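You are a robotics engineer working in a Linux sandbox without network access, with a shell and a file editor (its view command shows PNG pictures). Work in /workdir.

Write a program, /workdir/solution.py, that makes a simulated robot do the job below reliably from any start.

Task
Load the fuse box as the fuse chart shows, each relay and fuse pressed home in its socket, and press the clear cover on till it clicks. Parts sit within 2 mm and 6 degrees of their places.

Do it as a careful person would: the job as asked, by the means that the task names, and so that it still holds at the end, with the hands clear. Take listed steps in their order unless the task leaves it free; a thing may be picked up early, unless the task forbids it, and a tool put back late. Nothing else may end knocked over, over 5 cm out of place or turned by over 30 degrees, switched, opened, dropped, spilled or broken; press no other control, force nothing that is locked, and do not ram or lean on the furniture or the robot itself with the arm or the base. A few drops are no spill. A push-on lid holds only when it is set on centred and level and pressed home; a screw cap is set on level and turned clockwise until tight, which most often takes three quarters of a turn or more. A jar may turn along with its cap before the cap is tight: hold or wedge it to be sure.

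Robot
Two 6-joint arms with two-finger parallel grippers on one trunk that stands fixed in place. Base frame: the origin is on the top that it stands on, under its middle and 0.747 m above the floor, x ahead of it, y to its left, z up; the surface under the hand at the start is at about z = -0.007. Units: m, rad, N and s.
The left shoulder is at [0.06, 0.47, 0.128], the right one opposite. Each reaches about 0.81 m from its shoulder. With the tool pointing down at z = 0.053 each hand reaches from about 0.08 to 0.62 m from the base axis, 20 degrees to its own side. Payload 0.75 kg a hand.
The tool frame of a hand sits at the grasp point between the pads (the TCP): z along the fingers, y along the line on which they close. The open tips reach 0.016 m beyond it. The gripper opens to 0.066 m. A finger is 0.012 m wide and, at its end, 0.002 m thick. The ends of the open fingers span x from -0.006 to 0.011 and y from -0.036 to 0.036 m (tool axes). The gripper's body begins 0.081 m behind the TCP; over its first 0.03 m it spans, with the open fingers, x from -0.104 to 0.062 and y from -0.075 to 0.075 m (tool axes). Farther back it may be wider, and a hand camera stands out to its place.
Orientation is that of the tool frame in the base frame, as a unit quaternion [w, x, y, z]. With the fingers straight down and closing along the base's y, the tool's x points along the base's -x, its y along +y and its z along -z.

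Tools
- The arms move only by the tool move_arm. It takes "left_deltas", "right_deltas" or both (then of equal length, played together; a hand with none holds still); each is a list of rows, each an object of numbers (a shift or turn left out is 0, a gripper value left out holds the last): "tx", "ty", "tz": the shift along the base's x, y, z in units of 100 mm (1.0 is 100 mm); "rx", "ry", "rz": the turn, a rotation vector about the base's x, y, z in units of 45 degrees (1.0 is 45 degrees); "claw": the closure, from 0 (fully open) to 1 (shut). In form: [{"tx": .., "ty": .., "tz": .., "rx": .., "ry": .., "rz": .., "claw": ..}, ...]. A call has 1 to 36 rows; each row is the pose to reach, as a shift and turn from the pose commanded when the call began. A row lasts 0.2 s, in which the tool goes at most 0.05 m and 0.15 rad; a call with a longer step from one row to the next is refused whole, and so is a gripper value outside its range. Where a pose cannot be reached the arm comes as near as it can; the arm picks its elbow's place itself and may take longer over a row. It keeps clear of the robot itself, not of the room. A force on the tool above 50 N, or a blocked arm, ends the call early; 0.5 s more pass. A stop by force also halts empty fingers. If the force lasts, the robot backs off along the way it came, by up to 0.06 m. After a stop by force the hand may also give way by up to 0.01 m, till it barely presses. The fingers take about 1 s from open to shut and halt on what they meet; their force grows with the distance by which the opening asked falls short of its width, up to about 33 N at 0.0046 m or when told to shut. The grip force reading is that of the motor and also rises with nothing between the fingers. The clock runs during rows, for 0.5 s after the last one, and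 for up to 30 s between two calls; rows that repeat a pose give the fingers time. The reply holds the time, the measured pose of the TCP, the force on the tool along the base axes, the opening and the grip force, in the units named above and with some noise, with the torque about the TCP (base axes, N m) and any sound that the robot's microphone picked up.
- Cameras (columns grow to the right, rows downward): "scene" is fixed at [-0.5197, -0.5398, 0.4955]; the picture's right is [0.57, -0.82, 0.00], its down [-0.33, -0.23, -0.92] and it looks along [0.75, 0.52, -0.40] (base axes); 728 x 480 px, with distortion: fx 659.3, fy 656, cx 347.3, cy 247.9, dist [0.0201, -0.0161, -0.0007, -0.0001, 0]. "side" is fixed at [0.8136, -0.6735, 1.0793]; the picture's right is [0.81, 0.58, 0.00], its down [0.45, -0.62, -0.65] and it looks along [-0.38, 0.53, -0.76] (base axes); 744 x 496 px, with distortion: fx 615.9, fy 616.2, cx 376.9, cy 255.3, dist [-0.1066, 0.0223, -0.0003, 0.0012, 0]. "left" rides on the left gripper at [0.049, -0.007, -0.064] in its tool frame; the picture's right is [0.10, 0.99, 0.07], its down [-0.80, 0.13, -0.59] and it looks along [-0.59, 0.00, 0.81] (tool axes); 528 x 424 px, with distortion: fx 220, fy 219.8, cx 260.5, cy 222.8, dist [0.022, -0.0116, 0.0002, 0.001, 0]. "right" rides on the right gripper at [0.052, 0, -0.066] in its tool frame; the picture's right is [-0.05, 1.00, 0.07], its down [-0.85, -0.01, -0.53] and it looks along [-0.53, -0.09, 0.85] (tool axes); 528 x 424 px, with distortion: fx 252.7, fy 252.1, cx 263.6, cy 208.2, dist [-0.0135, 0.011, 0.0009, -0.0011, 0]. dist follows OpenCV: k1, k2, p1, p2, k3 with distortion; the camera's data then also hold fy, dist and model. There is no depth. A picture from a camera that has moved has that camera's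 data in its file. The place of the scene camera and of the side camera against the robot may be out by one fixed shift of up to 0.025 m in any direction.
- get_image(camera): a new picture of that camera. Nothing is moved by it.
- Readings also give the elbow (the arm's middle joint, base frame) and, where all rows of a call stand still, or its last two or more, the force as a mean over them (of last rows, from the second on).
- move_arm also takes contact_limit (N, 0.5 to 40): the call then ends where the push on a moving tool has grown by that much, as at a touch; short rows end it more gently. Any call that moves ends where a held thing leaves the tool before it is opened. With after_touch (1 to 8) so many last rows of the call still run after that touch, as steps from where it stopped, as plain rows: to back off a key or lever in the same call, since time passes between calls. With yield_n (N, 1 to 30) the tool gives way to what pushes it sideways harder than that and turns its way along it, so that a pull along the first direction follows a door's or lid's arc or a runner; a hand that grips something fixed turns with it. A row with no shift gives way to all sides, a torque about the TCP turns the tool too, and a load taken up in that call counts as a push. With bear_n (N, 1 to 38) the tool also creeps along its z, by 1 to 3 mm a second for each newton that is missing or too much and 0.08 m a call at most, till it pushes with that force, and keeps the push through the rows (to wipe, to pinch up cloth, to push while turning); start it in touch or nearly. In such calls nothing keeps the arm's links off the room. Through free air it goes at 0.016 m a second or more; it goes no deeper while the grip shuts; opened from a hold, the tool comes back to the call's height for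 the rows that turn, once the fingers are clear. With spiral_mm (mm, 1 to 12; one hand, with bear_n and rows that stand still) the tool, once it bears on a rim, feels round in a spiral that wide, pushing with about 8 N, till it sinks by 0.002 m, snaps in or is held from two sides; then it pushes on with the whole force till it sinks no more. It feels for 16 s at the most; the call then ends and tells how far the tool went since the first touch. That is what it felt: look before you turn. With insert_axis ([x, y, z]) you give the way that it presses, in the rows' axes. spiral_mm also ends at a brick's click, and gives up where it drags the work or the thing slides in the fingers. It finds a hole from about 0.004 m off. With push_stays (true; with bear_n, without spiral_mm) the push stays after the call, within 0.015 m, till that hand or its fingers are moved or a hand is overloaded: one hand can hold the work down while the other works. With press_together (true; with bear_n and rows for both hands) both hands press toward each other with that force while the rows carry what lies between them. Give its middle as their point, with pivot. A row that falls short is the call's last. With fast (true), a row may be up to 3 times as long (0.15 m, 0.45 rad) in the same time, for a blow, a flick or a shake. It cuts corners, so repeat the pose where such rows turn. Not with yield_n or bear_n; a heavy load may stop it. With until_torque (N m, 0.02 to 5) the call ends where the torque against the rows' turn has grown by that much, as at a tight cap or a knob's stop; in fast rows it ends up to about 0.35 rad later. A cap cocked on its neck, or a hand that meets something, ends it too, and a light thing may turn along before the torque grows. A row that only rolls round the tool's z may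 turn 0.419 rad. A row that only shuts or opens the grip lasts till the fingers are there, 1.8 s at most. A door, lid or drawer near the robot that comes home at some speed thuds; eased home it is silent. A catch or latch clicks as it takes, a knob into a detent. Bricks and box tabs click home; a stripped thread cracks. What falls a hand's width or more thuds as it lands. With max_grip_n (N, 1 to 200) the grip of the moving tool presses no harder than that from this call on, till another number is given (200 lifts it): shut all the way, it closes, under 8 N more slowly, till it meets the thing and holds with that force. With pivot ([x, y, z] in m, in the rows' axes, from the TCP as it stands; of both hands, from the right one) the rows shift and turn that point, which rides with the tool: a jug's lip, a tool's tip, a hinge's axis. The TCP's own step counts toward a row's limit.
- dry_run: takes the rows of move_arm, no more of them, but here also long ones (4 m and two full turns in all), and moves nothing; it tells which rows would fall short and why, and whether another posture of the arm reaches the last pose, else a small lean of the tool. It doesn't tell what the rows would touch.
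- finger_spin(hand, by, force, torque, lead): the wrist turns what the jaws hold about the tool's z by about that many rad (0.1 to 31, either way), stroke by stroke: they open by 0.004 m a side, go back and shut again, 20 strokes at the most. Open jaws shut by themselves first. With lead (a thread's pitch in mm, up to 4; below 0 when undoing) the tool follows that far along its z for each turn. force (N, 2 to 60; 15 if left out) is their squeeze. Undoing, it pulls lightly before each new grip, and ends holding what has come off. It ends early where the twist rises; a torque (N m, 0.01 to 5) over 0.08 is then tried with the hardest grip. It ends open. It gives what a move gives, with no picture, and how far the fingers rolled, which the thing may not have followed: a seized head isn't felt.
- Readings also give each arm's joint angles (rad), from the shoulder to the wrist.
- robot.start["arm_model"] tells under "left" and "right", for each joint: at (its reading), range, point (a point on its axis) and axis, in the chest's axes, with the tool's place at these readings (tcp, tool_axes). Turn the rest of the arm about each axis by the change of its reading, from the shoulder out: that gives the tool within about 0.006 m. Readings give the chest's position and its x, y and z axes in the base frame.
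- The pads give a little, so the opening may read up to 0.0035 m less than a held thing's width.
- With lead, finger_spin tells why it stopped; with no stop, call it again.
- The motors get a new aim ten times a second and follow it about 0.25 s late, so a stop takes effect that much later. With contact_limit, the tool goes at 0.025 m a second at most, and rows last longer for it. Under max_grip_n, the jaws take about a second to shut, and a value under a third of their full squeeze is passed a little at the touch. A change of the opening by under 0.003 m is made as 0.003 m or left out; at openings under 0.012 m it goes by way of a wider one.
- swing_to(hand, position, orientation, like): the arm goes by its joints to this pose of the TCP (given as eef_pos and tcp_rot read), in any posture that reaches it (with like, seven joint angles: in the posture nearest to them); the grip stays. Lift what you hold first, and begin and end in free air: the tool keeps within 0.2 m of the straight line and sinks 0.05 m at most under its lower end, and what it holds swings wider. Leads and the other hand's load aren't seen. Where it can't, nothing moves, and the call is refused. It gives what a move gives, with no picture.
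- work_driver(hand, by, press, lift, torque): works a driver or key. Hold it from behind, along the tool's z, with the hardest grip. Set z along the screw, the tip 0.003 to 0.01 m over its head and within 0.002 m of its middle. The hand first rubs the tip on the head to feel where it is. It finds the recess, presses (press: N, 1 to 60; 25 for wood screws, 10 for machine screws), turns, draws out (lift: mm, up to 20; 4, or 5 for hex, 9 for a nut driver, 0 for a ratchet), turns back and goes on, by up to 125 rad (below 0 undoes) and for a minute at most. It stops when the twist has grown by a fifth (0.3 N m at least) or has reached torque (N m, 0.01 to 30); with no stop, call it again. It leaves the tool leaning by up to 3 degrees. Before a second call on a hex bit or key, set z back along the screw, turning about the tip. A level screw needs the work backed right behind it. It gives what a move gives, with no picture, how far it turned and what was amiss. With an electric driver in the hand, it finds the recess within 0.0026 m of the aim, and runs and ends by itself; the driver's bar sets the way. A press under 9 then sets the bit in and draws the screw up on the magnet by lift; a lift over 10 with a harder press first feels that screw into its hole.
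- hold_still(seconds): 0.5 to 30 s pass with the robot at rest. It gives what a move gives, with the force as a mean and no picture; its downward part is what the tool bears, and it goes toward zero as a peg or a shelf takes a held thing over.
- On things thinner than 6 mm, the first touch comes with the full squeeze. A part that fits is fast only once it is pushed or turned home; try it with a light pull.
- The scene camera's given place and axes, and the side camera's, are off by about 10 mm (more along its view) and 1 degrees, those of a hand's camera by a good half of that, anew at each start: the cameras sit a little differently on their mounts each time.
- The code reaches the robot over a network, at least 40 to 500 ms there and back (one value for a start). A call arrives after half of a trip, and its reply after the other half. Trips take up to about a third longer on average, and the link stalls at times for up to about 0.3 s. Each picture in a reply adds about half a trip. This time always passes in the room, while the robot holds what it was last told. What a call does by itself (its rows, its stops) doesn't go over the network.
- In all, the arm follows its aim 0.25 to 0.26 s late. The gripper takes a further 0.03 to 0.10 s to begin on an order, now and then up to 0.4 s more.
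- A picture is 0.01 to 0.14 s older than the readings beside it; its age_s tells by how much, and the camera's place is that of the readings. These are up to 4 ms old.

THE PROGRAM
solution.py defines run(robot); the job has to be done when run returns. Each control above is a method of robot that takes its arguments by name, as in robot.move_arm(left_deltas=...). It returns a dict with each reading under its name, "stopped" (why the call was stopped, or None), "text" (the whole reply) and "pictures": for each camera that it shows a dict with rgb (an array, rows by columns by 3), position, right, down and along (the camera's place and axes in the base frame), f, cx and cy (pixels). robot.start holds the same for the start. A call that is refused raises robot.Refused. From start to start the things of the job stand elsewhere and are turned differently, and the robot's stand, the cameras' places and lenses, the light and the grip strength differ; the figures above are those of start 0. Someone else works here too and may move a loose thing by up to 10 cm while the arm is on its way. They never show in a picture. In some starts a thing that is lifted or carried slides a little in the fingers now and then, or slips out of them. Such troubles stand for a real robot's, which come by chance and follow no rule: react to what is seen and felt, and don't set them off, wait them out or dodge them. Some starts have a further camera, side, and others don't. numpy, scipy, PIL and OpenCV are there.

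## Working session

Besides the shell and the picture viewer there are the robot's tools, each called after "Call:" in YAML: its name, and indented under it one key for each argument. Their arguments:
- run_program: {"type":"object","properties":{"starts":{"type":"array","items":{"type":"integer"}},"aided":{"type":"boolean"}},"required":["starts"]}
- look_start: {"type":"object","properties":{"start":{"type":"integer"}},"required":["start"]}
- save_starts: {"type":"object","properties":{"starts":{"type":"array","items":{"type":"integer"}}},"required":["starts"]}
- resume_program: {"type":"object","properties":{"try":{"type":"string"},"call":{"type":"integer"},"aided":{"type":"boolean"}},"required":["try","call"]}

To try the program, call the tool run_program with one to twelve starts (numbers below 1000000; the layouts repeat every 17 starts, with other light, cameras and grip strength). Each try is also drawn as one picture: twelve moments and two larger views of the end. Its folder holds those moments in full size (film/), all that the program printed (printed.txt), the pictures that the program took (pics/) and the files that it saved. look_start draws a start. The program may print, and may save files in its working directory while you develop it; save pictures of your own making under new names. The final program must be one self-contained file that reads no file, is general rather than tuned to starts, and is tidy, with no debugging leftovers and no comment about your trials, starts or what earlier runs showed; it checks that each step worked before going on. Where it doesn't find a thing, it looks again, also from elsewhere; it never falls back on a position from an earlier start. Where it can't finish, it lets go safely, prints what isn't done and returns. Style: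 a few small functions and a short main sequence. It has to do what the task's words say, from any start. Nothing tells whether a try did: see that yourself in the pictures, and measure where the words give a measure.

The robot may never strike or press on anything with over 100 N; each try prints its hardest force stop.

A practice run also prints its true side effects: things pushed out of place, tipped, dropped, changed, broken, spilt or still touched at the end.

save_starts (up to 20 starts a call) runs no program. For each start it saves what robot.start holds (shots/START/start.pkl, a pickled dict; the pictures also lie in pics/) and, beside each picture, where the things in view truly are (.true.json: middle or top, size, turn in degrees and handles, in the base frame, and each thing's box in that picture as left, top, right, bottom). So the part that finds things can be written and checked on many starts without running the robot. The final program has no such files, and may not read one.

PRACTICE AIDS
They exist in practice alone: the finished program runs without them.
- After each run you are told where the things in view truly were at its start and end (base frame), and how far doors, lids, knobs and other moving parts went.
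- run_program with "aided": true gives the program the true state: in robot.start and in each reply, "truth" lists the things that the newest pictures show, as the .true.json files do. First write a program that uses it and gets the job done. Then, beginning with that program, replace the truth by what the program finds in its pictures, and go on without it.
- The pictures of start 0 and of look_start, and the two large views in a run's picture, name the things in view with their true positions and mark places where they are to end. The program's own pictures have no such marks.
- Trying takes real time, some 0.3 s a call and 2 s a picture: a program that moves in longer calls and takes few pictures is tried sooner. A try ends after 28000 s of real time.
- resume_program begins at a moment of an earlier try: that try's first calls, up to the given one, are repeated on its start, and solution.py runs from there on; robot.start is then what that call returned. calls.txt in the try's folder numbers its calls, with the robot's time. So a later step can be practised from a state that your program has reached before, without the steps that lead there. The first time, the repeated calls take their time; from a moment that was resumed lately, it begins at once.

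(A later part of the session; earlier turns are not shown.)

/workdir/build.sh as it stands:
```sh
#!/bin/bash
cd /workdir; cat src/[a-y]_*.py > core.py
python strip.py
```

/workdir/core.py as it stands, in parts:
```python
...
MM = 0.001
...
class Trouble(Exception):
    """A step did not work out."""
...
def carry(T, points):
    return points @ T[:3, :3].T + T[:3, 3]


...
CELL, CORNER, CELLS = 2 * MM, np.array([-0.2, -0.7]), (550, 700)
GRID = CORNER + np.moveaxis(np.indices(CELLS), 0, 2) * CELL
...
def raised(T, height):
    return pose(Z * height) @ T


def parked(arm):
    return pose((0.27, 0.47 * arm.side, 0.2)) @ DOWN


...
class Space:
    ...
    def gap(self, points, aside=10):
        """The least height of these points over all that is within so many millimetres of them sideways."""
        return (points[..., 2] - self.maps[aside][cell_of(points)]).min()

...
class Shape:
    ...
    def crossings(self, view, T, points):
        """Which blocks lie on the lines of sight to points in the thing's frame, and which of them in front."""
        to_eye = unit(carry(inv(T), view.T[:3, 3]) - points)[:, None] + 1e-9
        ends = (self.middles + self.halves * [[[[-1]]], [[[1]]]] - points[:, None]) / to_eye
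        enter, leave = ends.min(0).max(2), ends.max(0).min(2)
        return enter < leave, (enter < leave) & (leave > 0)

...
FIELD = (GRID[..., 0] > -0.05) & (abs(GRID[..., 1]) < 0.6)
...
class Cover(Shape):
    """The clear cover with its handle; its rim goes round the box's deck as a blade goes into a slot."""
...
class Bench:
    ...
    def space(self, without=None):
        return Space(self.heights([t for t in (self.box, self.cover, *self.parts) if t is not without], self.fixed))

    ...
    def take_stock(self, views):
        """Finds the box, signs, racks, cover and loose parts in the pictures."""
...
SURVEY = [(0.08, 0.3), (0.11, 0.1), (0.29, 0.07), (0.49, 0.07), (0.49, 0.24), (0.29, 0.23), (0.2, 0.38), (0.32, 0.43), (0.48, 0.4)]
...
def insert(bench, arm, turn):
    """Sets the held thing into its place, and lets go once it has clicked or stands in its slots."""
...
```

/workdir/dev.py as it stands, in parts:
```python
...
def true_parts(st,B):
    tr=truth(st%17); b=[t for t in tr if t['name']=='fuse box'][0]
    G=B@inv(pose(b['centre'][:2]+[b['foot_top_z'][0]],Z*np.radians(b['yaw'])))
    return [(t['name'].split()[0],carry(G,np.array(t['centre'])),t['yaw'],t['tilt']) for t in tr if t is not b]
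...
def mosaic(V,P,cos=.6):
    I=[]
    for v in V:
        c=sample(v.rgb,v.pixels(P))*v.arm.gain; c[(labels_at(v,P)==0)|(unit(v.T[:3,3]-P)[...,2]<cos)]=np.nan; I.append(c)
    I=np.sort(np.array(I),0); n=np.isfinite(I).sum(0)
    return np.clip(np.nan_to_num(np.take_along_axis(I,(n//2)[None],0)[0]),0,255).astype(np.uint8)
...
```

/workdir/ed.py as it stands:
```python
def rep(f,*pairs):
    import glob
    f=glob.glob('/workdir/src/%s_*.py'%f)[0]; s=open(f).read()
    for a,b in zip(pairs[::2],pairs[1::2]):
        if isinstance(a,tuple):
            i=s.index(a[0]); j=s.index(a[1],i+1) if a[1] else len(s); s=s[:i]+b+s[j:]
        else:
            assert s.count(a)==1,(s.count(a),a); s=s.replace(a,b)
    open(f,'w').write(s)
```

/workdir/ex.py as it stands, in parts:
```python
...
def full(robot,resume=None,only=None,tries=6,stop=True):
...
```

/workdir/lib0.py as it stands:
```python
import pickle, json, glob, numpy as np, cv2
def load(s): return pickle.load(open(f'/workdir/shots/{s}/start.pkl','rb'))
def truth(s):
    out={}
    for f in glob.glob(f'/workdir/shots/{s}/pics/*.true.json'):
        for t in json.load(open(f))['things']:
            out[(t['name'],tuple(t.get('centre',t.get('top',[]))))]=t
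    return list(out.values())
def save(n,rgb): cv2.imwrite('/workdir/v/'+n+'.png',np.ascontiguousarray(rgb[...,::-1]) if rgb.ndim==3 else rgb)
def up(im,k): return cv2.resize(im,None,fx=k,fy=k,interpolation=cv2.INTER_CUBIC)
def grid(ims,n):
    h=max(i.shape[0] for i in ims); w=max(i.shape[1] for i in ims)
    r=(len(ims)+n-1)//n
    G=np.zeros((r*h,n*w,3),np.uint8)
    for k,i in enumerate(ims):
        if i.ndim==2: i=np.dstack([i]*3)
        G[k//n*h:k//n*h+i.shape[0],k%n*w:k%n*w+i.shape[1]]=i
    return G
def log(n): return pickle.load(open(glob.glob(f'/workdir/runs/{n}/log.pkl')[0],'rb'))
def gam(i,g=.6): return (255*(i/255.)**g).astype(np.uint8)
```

```bash
cd /workdir; ls shots | head -50; cat dev.py | head -60
```

```text
0
1
10
11
12
13
14
15
16
17
18
19
2
3
4
5
6
7
8
9
"offline helpers"
import sys; sys.path.insert(0,'/workdir')
from core import *
import core, lib0, pickle, time
from lib0 import save, up, grid, truth
np.set_printoptions(precision=4,suppress=True,linewidth=170)
class Fake:
    def __init__(s,start): s.start=start
def arms_of(start):
    r=Fake(start); return {h:Arm(r,h) for h in ('left','right')}
from rec import records
def replay(run):
    "arms, views, truth of a recorded run"
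    V=[]; tr={}
    for name,kw,r in records(run):
        if name=='start': A=arms_of(r); st=r
        if not isinstance(r,dict): continue
        if name=='get_image':
            if kw['camera'] in A: V.append(View(A[kw['camera']],r['pictures'][kw['camera']]))
        elif 'left_eef_pos' in r:
            for a in A.values(): a.reply=r
    return A,V
NAMES=[k+' '+c for k,c,_ in SOCKETS]
def true_parts(st,B):
    tr=truth(st%17); b=[t for t in tr if t['name']=='fuse box'][0]
    G=B@inv(pose(b['centre'][:2]+[b['foot_top_z'][0]],Z*np.radians(b['yaw'])))
    return [(t['name'].split()[0],carry(G,np.array(t['centre'])),t['yaw'],t['tilt']) for t in tr if t is not b]
PAL=np.array([(0,0,0),(255,0,255),(70,120,90),(20,70,50),(40,40,40),(170,180,210),(255,245,220),(255,0,0),(255,130,0),(255,255,0),(0,255,0),(0,80,255)],np.uint8)
def crop(v,shape,T,n=100,k=3,lab=False):
    u=v.pixels(carry(T,shape.centre*.5)); src=PAL[labels_of(v)] if lab else lib0.gam(v.rgb,.8)
    im=up(cv2.getRectSubPix(src,(n,n),tuple(np.clip(u,0,np.array(v.size)-1))),k)
    for p in v.pixels(shape.outline(v,T)[0]): cv2.circle(im,tuple(np.int32(((p-u+n/2)*k-.5).round())),1 if k>3.5 else 0,(255,0,255),-1)
    return im
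def mosaic(V,P,cos=.6):
    I=[]
    for v in V:
        c=sample(v.rgb,v.pixels(P))*v.arm.gain; c[(labels_at(v,P)==0)|(unit(v.T[:3,3]-P)[...,2]<cos)]=np.nan; I.append(c)
    I=np.sort(np.array(I),0); n=np.isfinite(I).sum(0)
    return np.clip(np.nan_to_num(np.take_along_axis(I,(n//2)[None],0)[0]),0,255).astype(np.uint8)
def plane(T,hx,hy,z,res):
    x,y=np.meshgrid(np.arange(-hx,hx,res),np.arange(hy,-hy,-res)); return carry(T,np.dstack([x,y,0*x+z]))
def ticks(im,step):
    im=im.copy(); h,w=im.shape[:2]
    for x in np.arange(w/2%step,w,step):
        for y in np.arange(h/2%step,h,step): im[int(y),int(x)]=(255,0,0)
    cv2.circle(im,(w//2,h//2),3,(255,0,0)); return im
def told_of(run,upto=10**9):
    "commanded joint angles at the end of a recorded run"
    for n,(name,kw,r) in enumerate(records(run)):
        if n>upto: break
        if name=='start': A=arms_of(r); T={h:links(a.side,a.told)[6] for h,a in A.items()}
        if name=='move_arm':
            for h in A:
                if h+'_deltas' in kw:
                    d=kw[h+'_deltas'][-1]; T[h]=nudged(T[h],np.r_[[d[k]/10 for k in('tx','ty','tz')],[d[k]*np.pi/4 for k in ('rx','ry','rz')]])
    return {h:joints_for(A[h].side,T[h]) for h in A}
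def views_of(run,b):
    "views of a recorded run with the calibrated arms of a bench"
    A={a.name:a for a in b.arms}; V=[]
    for n,(name,kw,r) in enumerate(records(run)):
```

```bash
cd /workdir && cat src/c_box.py; cat rec.py; cat strip.py
```

```text
# ---------------------------------------------------------------- the box (millimetres, at its nominal size)

# The fuse chart, seen from the yellow label, from left to right and from the back row to the front.
CHART = [[("power", "black"), ("micro", "grey"), ("power", "black"), ("micro", "grey"), ("power", "black")],
         [("large", colour) for colour in ("orange", "yellow", "blue", "green", "red")],
         [("small", colour) for colour in ("red", "green", "blue", "tan", "yellow", "red")]]
ROWS = [(39, 43.9, 43.5), (39, 0, 43.5), (32, -40, 38)]  # pitch, y and height of each row's sockets
SOCKET_TOP = {"power": (32.35, 26.15), "micro": (27.4, 19.7), "large": (33.4, 13.3), "small": (23.3, 9.5)}
BODY = {"power": (28, 22, 26.8), "micro": (23, 15.5, 26), "large": (29.2, 8.9, 21.5), "small": (19.1, 5.1, 12.5)}
BLADE = {"power": (6.3, 0.8, 11), "micro": (4.8, 0.8, 11), "large": (8.2, 0.8, 12.6), "small": (5.2, 0.65, 6.5)}
BLADE_PLACES = {"power": list(product((-8, 8), (-5.5, 5.5))), "micro": list(product((-6, 6), (-4, 4))),
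                "large": [(-8.2, 0), (8.2, 0)], "small": [(-4.65, 0), (4.65, 0)]}
SOCKETS = [(kind, colour, np.array([(i - (len(row) - 1) / 2) * pitch, y, z]))
           for row, (pitch, y, z) in zip(CHART, ROWS) for i, (kind, colour) in enumerate(row)]


def box_patches(sockets):
    """Middle, size and brightness of each socket's top and slots."""
    for kind, _, middle in sockets:
        yield middle, np.array([*SOCKET_TOP[kind], 0]), 1
        for x, y in BLADE_PLACES[kind]:
            yield middle + (x, y, 0), np.array([BLADE[kind][0] + 1.6, 1.8, 0]), -1


def box_edges(sockets=SOCKETS):
    """Points on the patches' edges, with the way along the edge and the way to its dark side."""
    found = []
    for (middle, size, bright), s in product(box_patches(sockets), (-1, 1)):
        for t in np.linspace(-0.38, 0.38, 7) if bright > 0 else (-0.2, 0, 0.2):
            found.append(((middle + size * (t, s / 2, 0)) * MM, X, Y * s * bright))
        for t in np.linspace(-0.25, 0.25, 4) if bright > 0 else (0,):
            found.append(((middle + size * (s / 2, t, 0)) * MM, Y, X * s * bright))
    return np.transpose(found, (1, 0, 2))


def plan_view(view, image, T, half, step):
    """The picture as laid onto the xy plane of a pose."""
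    x, y = np.meshgrid(np.arange(-half[0], half[0]), np.arange(-half[1], half[1]))
    return sample(image, view.pixels(carry(T, np.dstack([x, y, 0 * x]) * step)))


def detail(image):
    return np.float32(image) - cv2.GaussianBlur(np.float32(image), (0, 0), 5)


def match_box(view, guess, half, turns):
    """Looks for the pattern of sockets around a guess; gives the match and where the sockets seem to be."""
    level = guess @ pose(Z * 0.042)
    grey = plan_view(view, cv2.GaussianBlur(view.rgb.min(2), (0, 0), 0.7), level, half, 2 * MM)
    grey, best = detail(np.sqrt(grey + np.indices(grey.shape)[0] % 2)), (-1, None)
    for turn, size in product(turns, np.arange(0.8, 1.22, 0.04)):
        S = spin(Z, turn)[:3, :3] * [size, size, 0]
        pattern = np.zeros((60, 100), np.uint8)
        for middle, extent, bright in box_patches(SOCKETS):
            if bright > 0:
                corners = (middle + extent * [[-.5, -.5, 0], [.5, -.5, 0], [.5, .5, 0], [-.5, .5, 0]]) @ S.T
                cv2.fillConvexPoly(pattern, np.int32((corners[:, :2] / 2 + (50, 30)) * 16), 255, cv2.LINE_8, 4)
        _, match, _, at = cv2.minMaxLoc(cv2.matchTemplate(grey, detail(pattern), cv2.TM_CCOEFF_NORMED))
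        if match > best[0]:
            shift = np.r_[np.add(at, (50, 30)) - half, 0] * 2
            best = match, carry(level, (np.array([s[2] for s in SOCKETS]) @ S.T + shift) * MM)
    return best


def fit_box(view, T, scale=1.0, reaches=(6, 4, 3, 2, 2)):
    """Lays the box's edges onto the picture; gives its pose and the edge points that fit."""
    points, along, outward = box_edges()
    grey = view.rgb.mean(2, dtype=np.float32)
    for reach in reaches:
        R = T[:3, :3].T
        uv, normal, contrast = edges_near(view, grey, carry(T, points * scale), along @ R, outward @ R, reach)
        seen = contrast > 6
        if seen.sum() < 30:
            return T, points[:0]

        def misses(step):
            return ((view.pixels(carry(nudged(T, step), points[seen] * scale)) - uv[seen]) * normal[seen]).sum(1)
        fit = least_squares(misses, np.zeros(6), loss="cauchy", f_scale=reach / 5, x_scale=[MM] * 3 + [0.01] * 3,
                            max_nfev=15)
        T = nudged(T, fit.x)
    return T, points[seen][abs(fit.fun) < 0.6]


def sight_box(view, guess, half=(80, 60), turns=np.radians([-8, -4, 0, 4, 8])):
    """Finds the box in one picture, taking it to be of nominal size."""
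    middles = np.array([s[2] for s in SOCKETS]) * MM
    uv = view.pixels(match_box(view, guess, half, turns)[1])
    step = least_squares(lambda s: np.r_[np.ravel(view.pixels(carry(nudged(guess, s), middles)) - uv), s[3:5] * 300],
                         np.zeros(6), loss="soft_l1").x
    return fit_box(view, nudged(guess, step))


def search_box(view):
    """Finds the box anywhere in front of the robot, turned any way."""
    guesses = [pose((0.3, 0, 0), Z * a) for a in np.radians(np.arange(0, 360, 5))]
    matches = sorted(((*match_box(view, G, (130, 130), [0]), G) for G in guesses), key=lambda m: -m[0])
    fits = [sight_box(view, pose(middles.mean(0) * (1, 1, 0), turn_of(G))) for _, middles, G in matches[:6]]
    return max(fits, key=lambda fit: len(fit[1]))


def calibrate(arms, views, guess):
    """Finds the joint offsets, arm places and camera mounts that make all pictures of the box agree.

    Gives the box's pose and its size against the nominal one.
    """
    sightings = [(view, *sight_box(view, guess)) for view in views]
    marks = [(view, points[::12], view.pixels(carry(T, points[::12]))) for view, T, points in sightings if len(points) > 330]
    spread = np.r_[1, 1, 1, 1, 0.05, np.tile([0.04] * 5 + [0.003] * 3 + [0.006] * 3 + [0.03] * 3, 2)]

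    def misses(x):
        for arm, e in zip(arms, x[5:].reshape(2, -1)):
            arm.offsets, arm.shift, arm.mount = np.r_[e[:5], 0], e[5:8], nudged(arm.stated_mount, e[8:])
        box = nudged(guess, np.r_[x[:3], 0, 0, x[3]])
        return [np.ravel(view.locate().pixels(carry(box, points * (1 + x[4]))) - uv) for view, points, uv in marks]

    x = np.zeros(len(spread))
    for limit in (2, 0.7, 0.7):
        if min(sum(view.arm is arm for view, _, _ in marks) for arm in arms) < 6:
            raise Trouble("the box was not seen well enough")
        x = least_squares(lambda x: np.concatenate(misses(x) + [x / spread / 2]), x,
                          x_scale=np.minimum(spread, 0.03), loss="soft_l1", f_scale=limit).x
        marks = [mark for mark, miss in zip(marks, misses(x)) if np.sqrt(np.mean(miss**2)) < limit]
    print('calibration rms', np.concatenate(misses(x)).std().round(2), len(marks))  # DEV
    return nudged(guess, np.r_[x[:3], 0, 0, x[3]]), 1 + x[4]


def finger_point(side, width, up, across, out, flare=0.18):
    """A point of a finger: up from its tip, and from 0 to 1 across its pad and out from it."""
    x = (8.5 * MM + 0.27 * up) * across - (1.5 * MM + flare * up) * (1 - across)
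    return np.array([x, side * (width / 2 + out * (MM + 0.3 * up)), 15.3 * MM - up])


def calibrate_roll(arm, views):
    """Finds the last joint's offset from where the open fingers show in the pictures."""
    view = views[0].locate()
    dark = -np.sqrt(np.percentile([v.rgb.mean(2, dtype=np.float32) for v in views], 85, axis=0)).astype(np.float32)
    places = [(side, OPEN, up, k, k) for side in (-1, 1) for k in (0, 1) for up in np.arange(2, 26) * MM]
    points = np.array([finger_point(*p) for p in places])
    along = unit(np.array([finger_point(s, w, 0, a, o) for s, w, _, a, o in places]) - points)
    outward = unit(points - np.array([finger_point(s, w, up, 0.5, 0.5) for s, w, up, _, _ in places]))
    tool = arm.place(view.q)

    def contrast(roll):
        inner, outer = sample(dark, view.pixels(carry(tool @ spin(Z, roll), points + outward * [[[-MM]], [[MM]]])))
        return np.mean(inner - outer)

    T = tool @ spin(Z, max(np.arange(-0.25, 0.25, 0.01), key=contrast))
    uv, normal, _ = edges_near(view, dark, carry(T, points), along @ T[:3, :3].T, outward @ T[:3, :3].T, 4)
    x = least_squares(lambda x: np.r_[((view.pixels(carry(T @ pose(x[:3] * MM, Z * x[3]), points)) - uv) * normal).sum(1),
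                                      x[:3]], np.zeros(4), loss="soft_l1").x
    roll = turn_of(inv(tool) @ T)[2] + x[3]
    print('roll', x[:3].round(1), np.degrees(roll).round(1))  # DEV
    arm.offsets[5] += roll
    arm.mount = spin(Z, -roll) @ arm.mount
    for view in views:
        view.locate()


import pickle, time, numpy as np, cv2
class Rec:
    "records every call and reply"
    def __init__(s,robot): s._r=robot; s.start=robot.start; s.Refused=robot.Refused; s.f=open('rec.pkl','wb'); s.n=0; s._w('start',{},robot.start); s.last=robot.start; s.time=robot.start.get('time'); s.truth=robot.start.get('truth'); s.G=None
    def _w(s,name,kw,r):
        if isinstance(r,dict): r={**r,'pictures':{c:{**p,'rgb':cv2.imencode('.png',p['rgb'])[1]} for c,p in r.get('pictures',{}).items()}}
        pickle.dump((name,kw,r),s.f); s.f.flush()
    def __getattr__(s,name):
        def f(**kw):
            s.n+=1
            try: r=getattr(s._r,name)(**kw)
            except s.Refused as e: s._w(name,kw,str(e)); raise
            s._w(name,kw,r); s.last=r; s.time=r.get('time',s.time); s.truth=r.get('truth',s.truth); return r
        return f
def records(run):
    import glob
    f=open((glob.glob(f'/workdir/runs/{run}/rec.pkl') or sorted(glob.glob(f'/workdir/runs/{run}*/rec.pkl')))[0],'rb')
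    while True:
        try: name,kw,r=pickle.load(f)
        except Exception: return
        if isinstance(r,dict):
            for p in r['pictures'].values(): p['rgb']=cv2.imdecode(p['rgb'],1)
        yield name,kw,r
"core.py -> final.py without the DEV lines"
import re,ast
s=''.join(l for l in open('/workdir/core.py') if not l.rstrip().endswith('# DEV'))
s=re.sub(r'\n+(# -----)',r'\n\n\n\1',s); s=re.sub(r'\n{4,}','\n\n\n',s).rstrip()+'\n'
ast.parse(s); assert not re.search(r'\b(log|snap|truly)\(',s); open('/workdir/final.py','w').write(s); print(s.count('\n'),'lines')
import dis,builtins,types
ns={'__name__':'builtins'}; code=compile(s,'final','exec'); exec(code,ns)
def walk(c):
    for i in dis.get_instructions(c):
        if i.opname=='LOAD_GLOBAL' and i.argval not in ns and not hasattr(builtins,i.argval): print('UNDEFINED',i.argval,c.co_name)
    for k in c.co_consts:
        if isinstance(k,types.CodeType): walk(k)
walk(code)
un=[n for n in set(re.findall(r'^\s*(?:def|class) (\w+)',s,re.M))|{n for n in ns if n.isupper()} if len(re.findall(r'\b%s\b'%n,s))<2 and n not in('run',)]
if un: print('unused',un)
```

```bash
cd /workdir && export OMP_NUM_THREADS=1 && cat > a.py <<'E'
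from dev import *
P=[]
for s in range(17):
    for t in truth(s):
        c=t['centre']; P.append((s,t['name'][:14],*c))
import collections
print(collections.Counter(p[1].split()[0] for p in P))
Q=[p for p in P if 'fuse box' not in p[1]]
for k,sg in ((2,1),(2,-1),(3,1),(3,-1)):
    print([ (p[0],p[1],round(p[2],2),round(p[3],2)) for p in sorted(Q,key=lambda p:sg*p[k])[:6]])
im=np.zeros((800,1400,3),np.uint8)
for p in Q: cv2.circle(im,(int(700-p[3]*1000),int(650-p[2]*1000)),3,(255,255,0),-1)
for x,y in SURVEY:
    for s in(1,-1): cv2.circle(im,(int(700-s*y*1000),int(650-x*1000)),8,(255,0,0),2)
for s in (1,-1): cv2.circle(im,(int(700-s*470),650-60),75,(200,200,200),2)
cv2.circle(im,(700,650),35,(200,200,200),2)
save('p',im) if 0 else cv2.imwrite('v/p.png',im[...,::-1])
E
python a.py; ls shots/14 shots/14/pics
```

```text
Counter({'large': 85, 'small': 85, 'power': 51, 'micro': 34, 'fuse': 17})
[(0, 'small blade fu', 0.03, -0.14), (3, 'large blade fu', 0.04, 0.27), (15, 'micro relay', 0.05, 0.27), (4, 'large blade fu', 0.05, 0.11), (14, 'small blade fu', 0.05, -0.14), (14, 'large blade fu', 0.05, 0.32)]
[(9, 'small blade fu', 0.56, -0.05), (0, 'large blade fu', 0.53, 0.33), (2, 'large blade fu', 0.53, 0.3), (2, 'large blade fu', 0.53, 0.05), (0, 'large blade fu', 0.52, 0.43), (11, 'small blade fu', 0.52, -0.18)]
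[(14, 'small blade fu', 0.21, -0.57), (4, 'small blade fu', 0.33, -0.48), (6, 'small blade fu', 0.38, -0.44), (5, 'small blade fu', 0.4, -0.43), (15, 'small blade fu', 0.28, -0.42), (11, 'small blade fu', 0.28, -0.41)]
[(8, 'large blade fu', 0.41, 0.47), (12, 'power relay', 0.41, 0.47), (5, 'large blade fu', 0.4, 0.46), (10, 'large blade fu', 0.3, 0.46), (11, 'power relay', 0.29, 0.46), (7, 'power relay', 0.25, 0.44)]
shots/14:
pics
start.pkl

shots/14/pics:
000_left.json
000_left.png
000_left.true.json
000_right.json
000_right.png
000_right.true.json
000_scene.json
000_scene.png
000_scene.true.json
000_side.json
000_side.png
000_side.true.json
```

View /workdir/v/p.png

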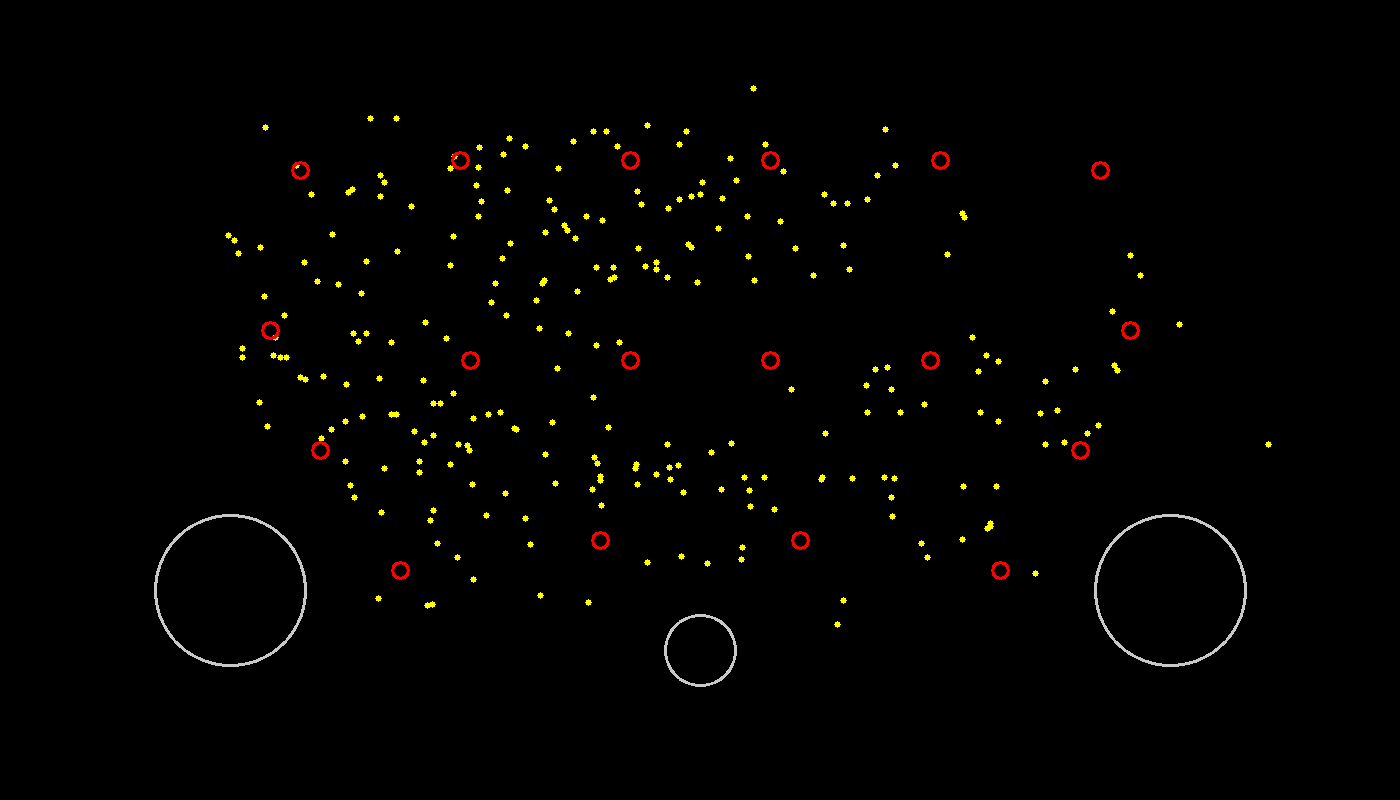

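```bash
cd /workdir && export OMP_NUM_THREADS=1 && cat > a.py <<'E'
from dev import *
import glob
I=[]
for s in (14,0,3,9,5,12):
    f=glob.glob('shots/%d/pics/000_side.png'%s) or glob.glob('shots/%d/pics/000_scene.png'%s)
    I.append(cv2.resize(cv2.imread(f[0]),(660,440)))
cv2.imwrite('v/p.png',np.vstack([np.hstack(I[:3]),np.hstack(I[3:])]))
E
python a.py
```

```text
(no output)
```

View /workdir/v/p.png

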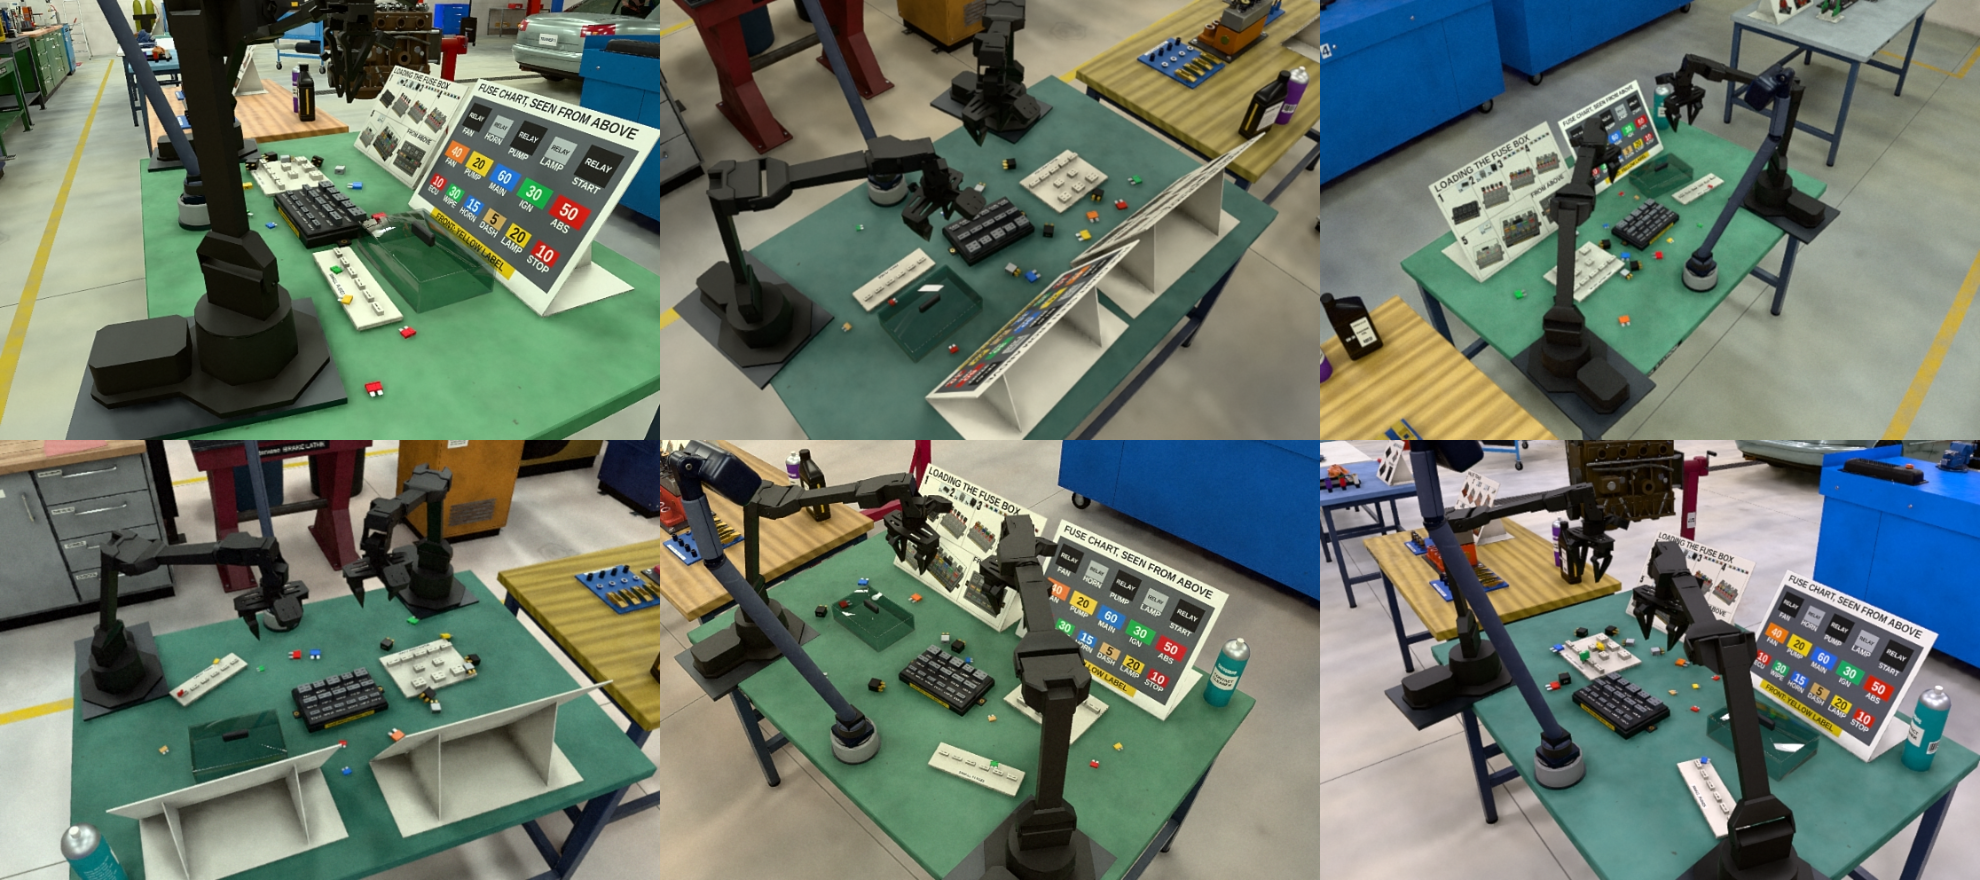

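```bash
cd /workdir && export OMP_NUM_THREADS=1 && cp -r src old/src031 && cat > a.py <<'E'
from ed import rep
rep('h',"SURVEY = [(0.08, 0.3), (0.11, 0.1), (0.29, 0.07), (0.49, 0.07), (0.49, 0.24), (0.29, 0.23), (0.2, 0.38), (0.32, 0.43), (0.48, 0.4)]",
"""SURVEY = [(0.08, 0.3), (0, 0.18), (0.11, 0.1), (0.29, 0.07), (0.49, 0.07), (0.49, 0.24), (0.29, 0.23), (0.2, 0.38),
          (0.32, 0.43), (0.48, 0.4), (0.42, 0.55), (0.24, 0.56)]""")
rep('f',"FIELD = (GRID[..., 0] > -0.05) & (abs(GRID[..., 1]) < 0.6)\n","",
"def find_slab(",'''def table_top(bare):
    """The cells within the outline of the bare table."""
    cells = np.argwhere(ndimage.binary_opening(bare & (abs(GRID - (0.35, 0)) < (0.5, 0.68)).all(2), np.ones((15, 15))))
    return cv2.fillConvexPoly(np.zeros(CELLS, np.uint8), cv2.convexHull(np.int32(cells[:, ::-1])), 1) > 0


def find_slab(''',
"field = FIELD & (robot","field = table_top(self.bare) & (robot",
"if isinstance(arm.load, Part) else []","if arm.load is not None else []",
"""            hidden = [thing.crossings(view, S, carry(inv(S), points))[1].any(1) for thing, S in (*screens, (self.box, T))]""",
"""            hidden = [thing.crossings(view, S, carry(inv(S), points))[1] @ thing.opaque for thing, S in (*screens, (self.box, T))]""",
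"if share < 0.3:\n            self.stale","if share < (0.2 if views[0].arm.load is self.cover else 0.3):\n            self.stale")
rep('g',"bench.bare & FIELD & (space","bench.bare & (space",
"""    raise Trouble(f"no place to set the {part.name} down")""","""    return raised(parked(arm), MM - space.gap(carry(parked(arm), front), 2))""",
'''"""Where to set the held part down so that it is easily brought from there to its socket."""''','''"""Where to set the held part down so that it is easily brought to its socket, or else right under the parked hand."""''')
E
python a.py && ./build.sh; grep -n FIELD *.py src/*.py | grep -v '^a.py' | head; cat > b.py <<'E'
from dev import *
import glob
o=pickle.load(open('/tmp/031_start31.pkl','rb')); print([type(x) for x in o]); print(glob.glob('/tmp/03*.pkl'))
E
python b.py
```

```text
1750 lines
[<class 'core.Bench'>, <class 'list'>, <class 'NoneType'>]
['/tmp/030_start18.pkl', '/tmp/030_start24.pkl', '/tmp/030_start20.pkl', '/tmp/030_start40.pkl', '/tmp/030_start25.pkl', '/tmp/030_start19.pkl', '/tmp/031_start31.pkl']
```

```bash
cd /workdir && export OMP_NUM_THREADS=1 && cat > b.py <<'E'
from dev import *
import glob
I=[]
for f in sorted(glob.glob('/tmp/03*.pkl'))[1:]:
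    b,V,_=pickle.load(open(f,'rb')); st=int(f.split('start')[1][:-4]); t=time.time()
    b.cover=Cover(b.scale); b.take_stock(V); tp=true_parts(st,b.box.T)
    print(st,round(time.time()-t),[None if p.T is None else int(min(norm(carry(p.T,p.centre*.5)-q[1]) for q in tp)*1e3) for p in b.parts])
    im=mosaic(V,np.dstack([GRID,GRID[...,0]*0+b.table])); m=table_top(b.bare); im[m^ndimage.binary_erosion(m,iterations=2)]=(255,0,255); I.append(im[::-1,::-1])
cv2.imwrite('v/p.png',np.vstack([np.hstack(I[:3]),np.hstack(I[3:6])])[...,::-1])
E
python b.py
```

```text
19 42 [0, 2, 2, 4, 2, 0, 6, 2, 0, 1, 0, 0, 1, 1, 1, 76]
20 36 [1, 6, 1, 3, 2, 4, 2, 1, 3, 1, 197, 2, 1, 1, 1, 1]
24 41 [2, 2, 3, 2, 1, 8, 2, 1, 1, 1, 46, 2, 3, 1, 2, 2]
25 43 [1, 2, 2, 0, 3, 2, 2, 1, 3, 1, 1, 1, 1, 1, 2, 147]
40 36 [1, 1, 1, 1, 1, 3, 3, 1, 1, 1, 171, 0, 1, 0, 0, 1]
31 40 [1, 2, 2, 1, 2, 1, 2, 0, 1, 1, None, 0, 2, 1, 1, 113]
```

View /workdir/v/p.png

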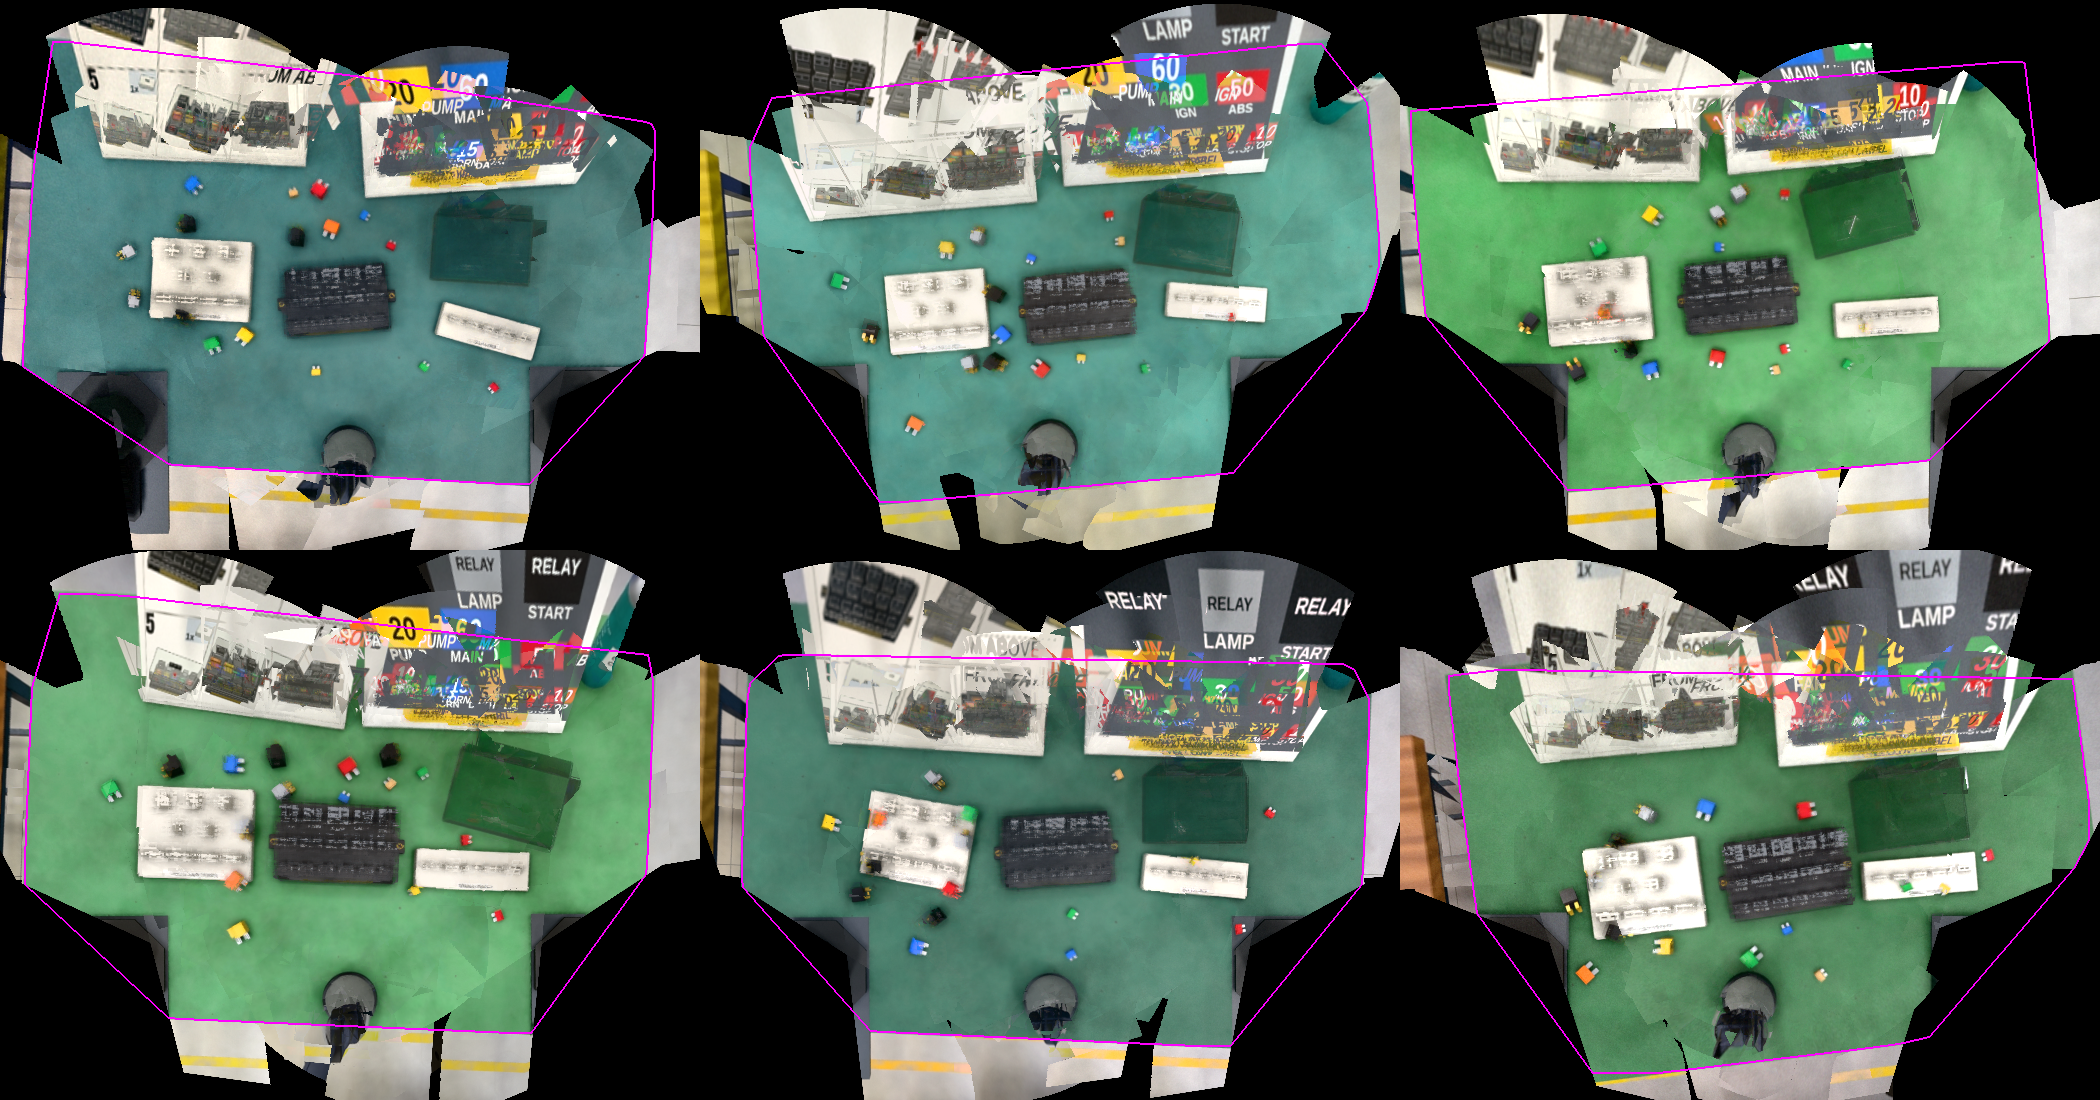

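```bash
cd /workdir && cat > solution.py <<'E'
import sys; sys.path.insert(0,'/workdir')
from ex import *
def run(robot): full(robot,tries=7,stop=False)
E
df -h /workdir | tail -1; du -sh runs
```

```text
/dev/vda        252G   16G   66G  19% /
12G	runs
```

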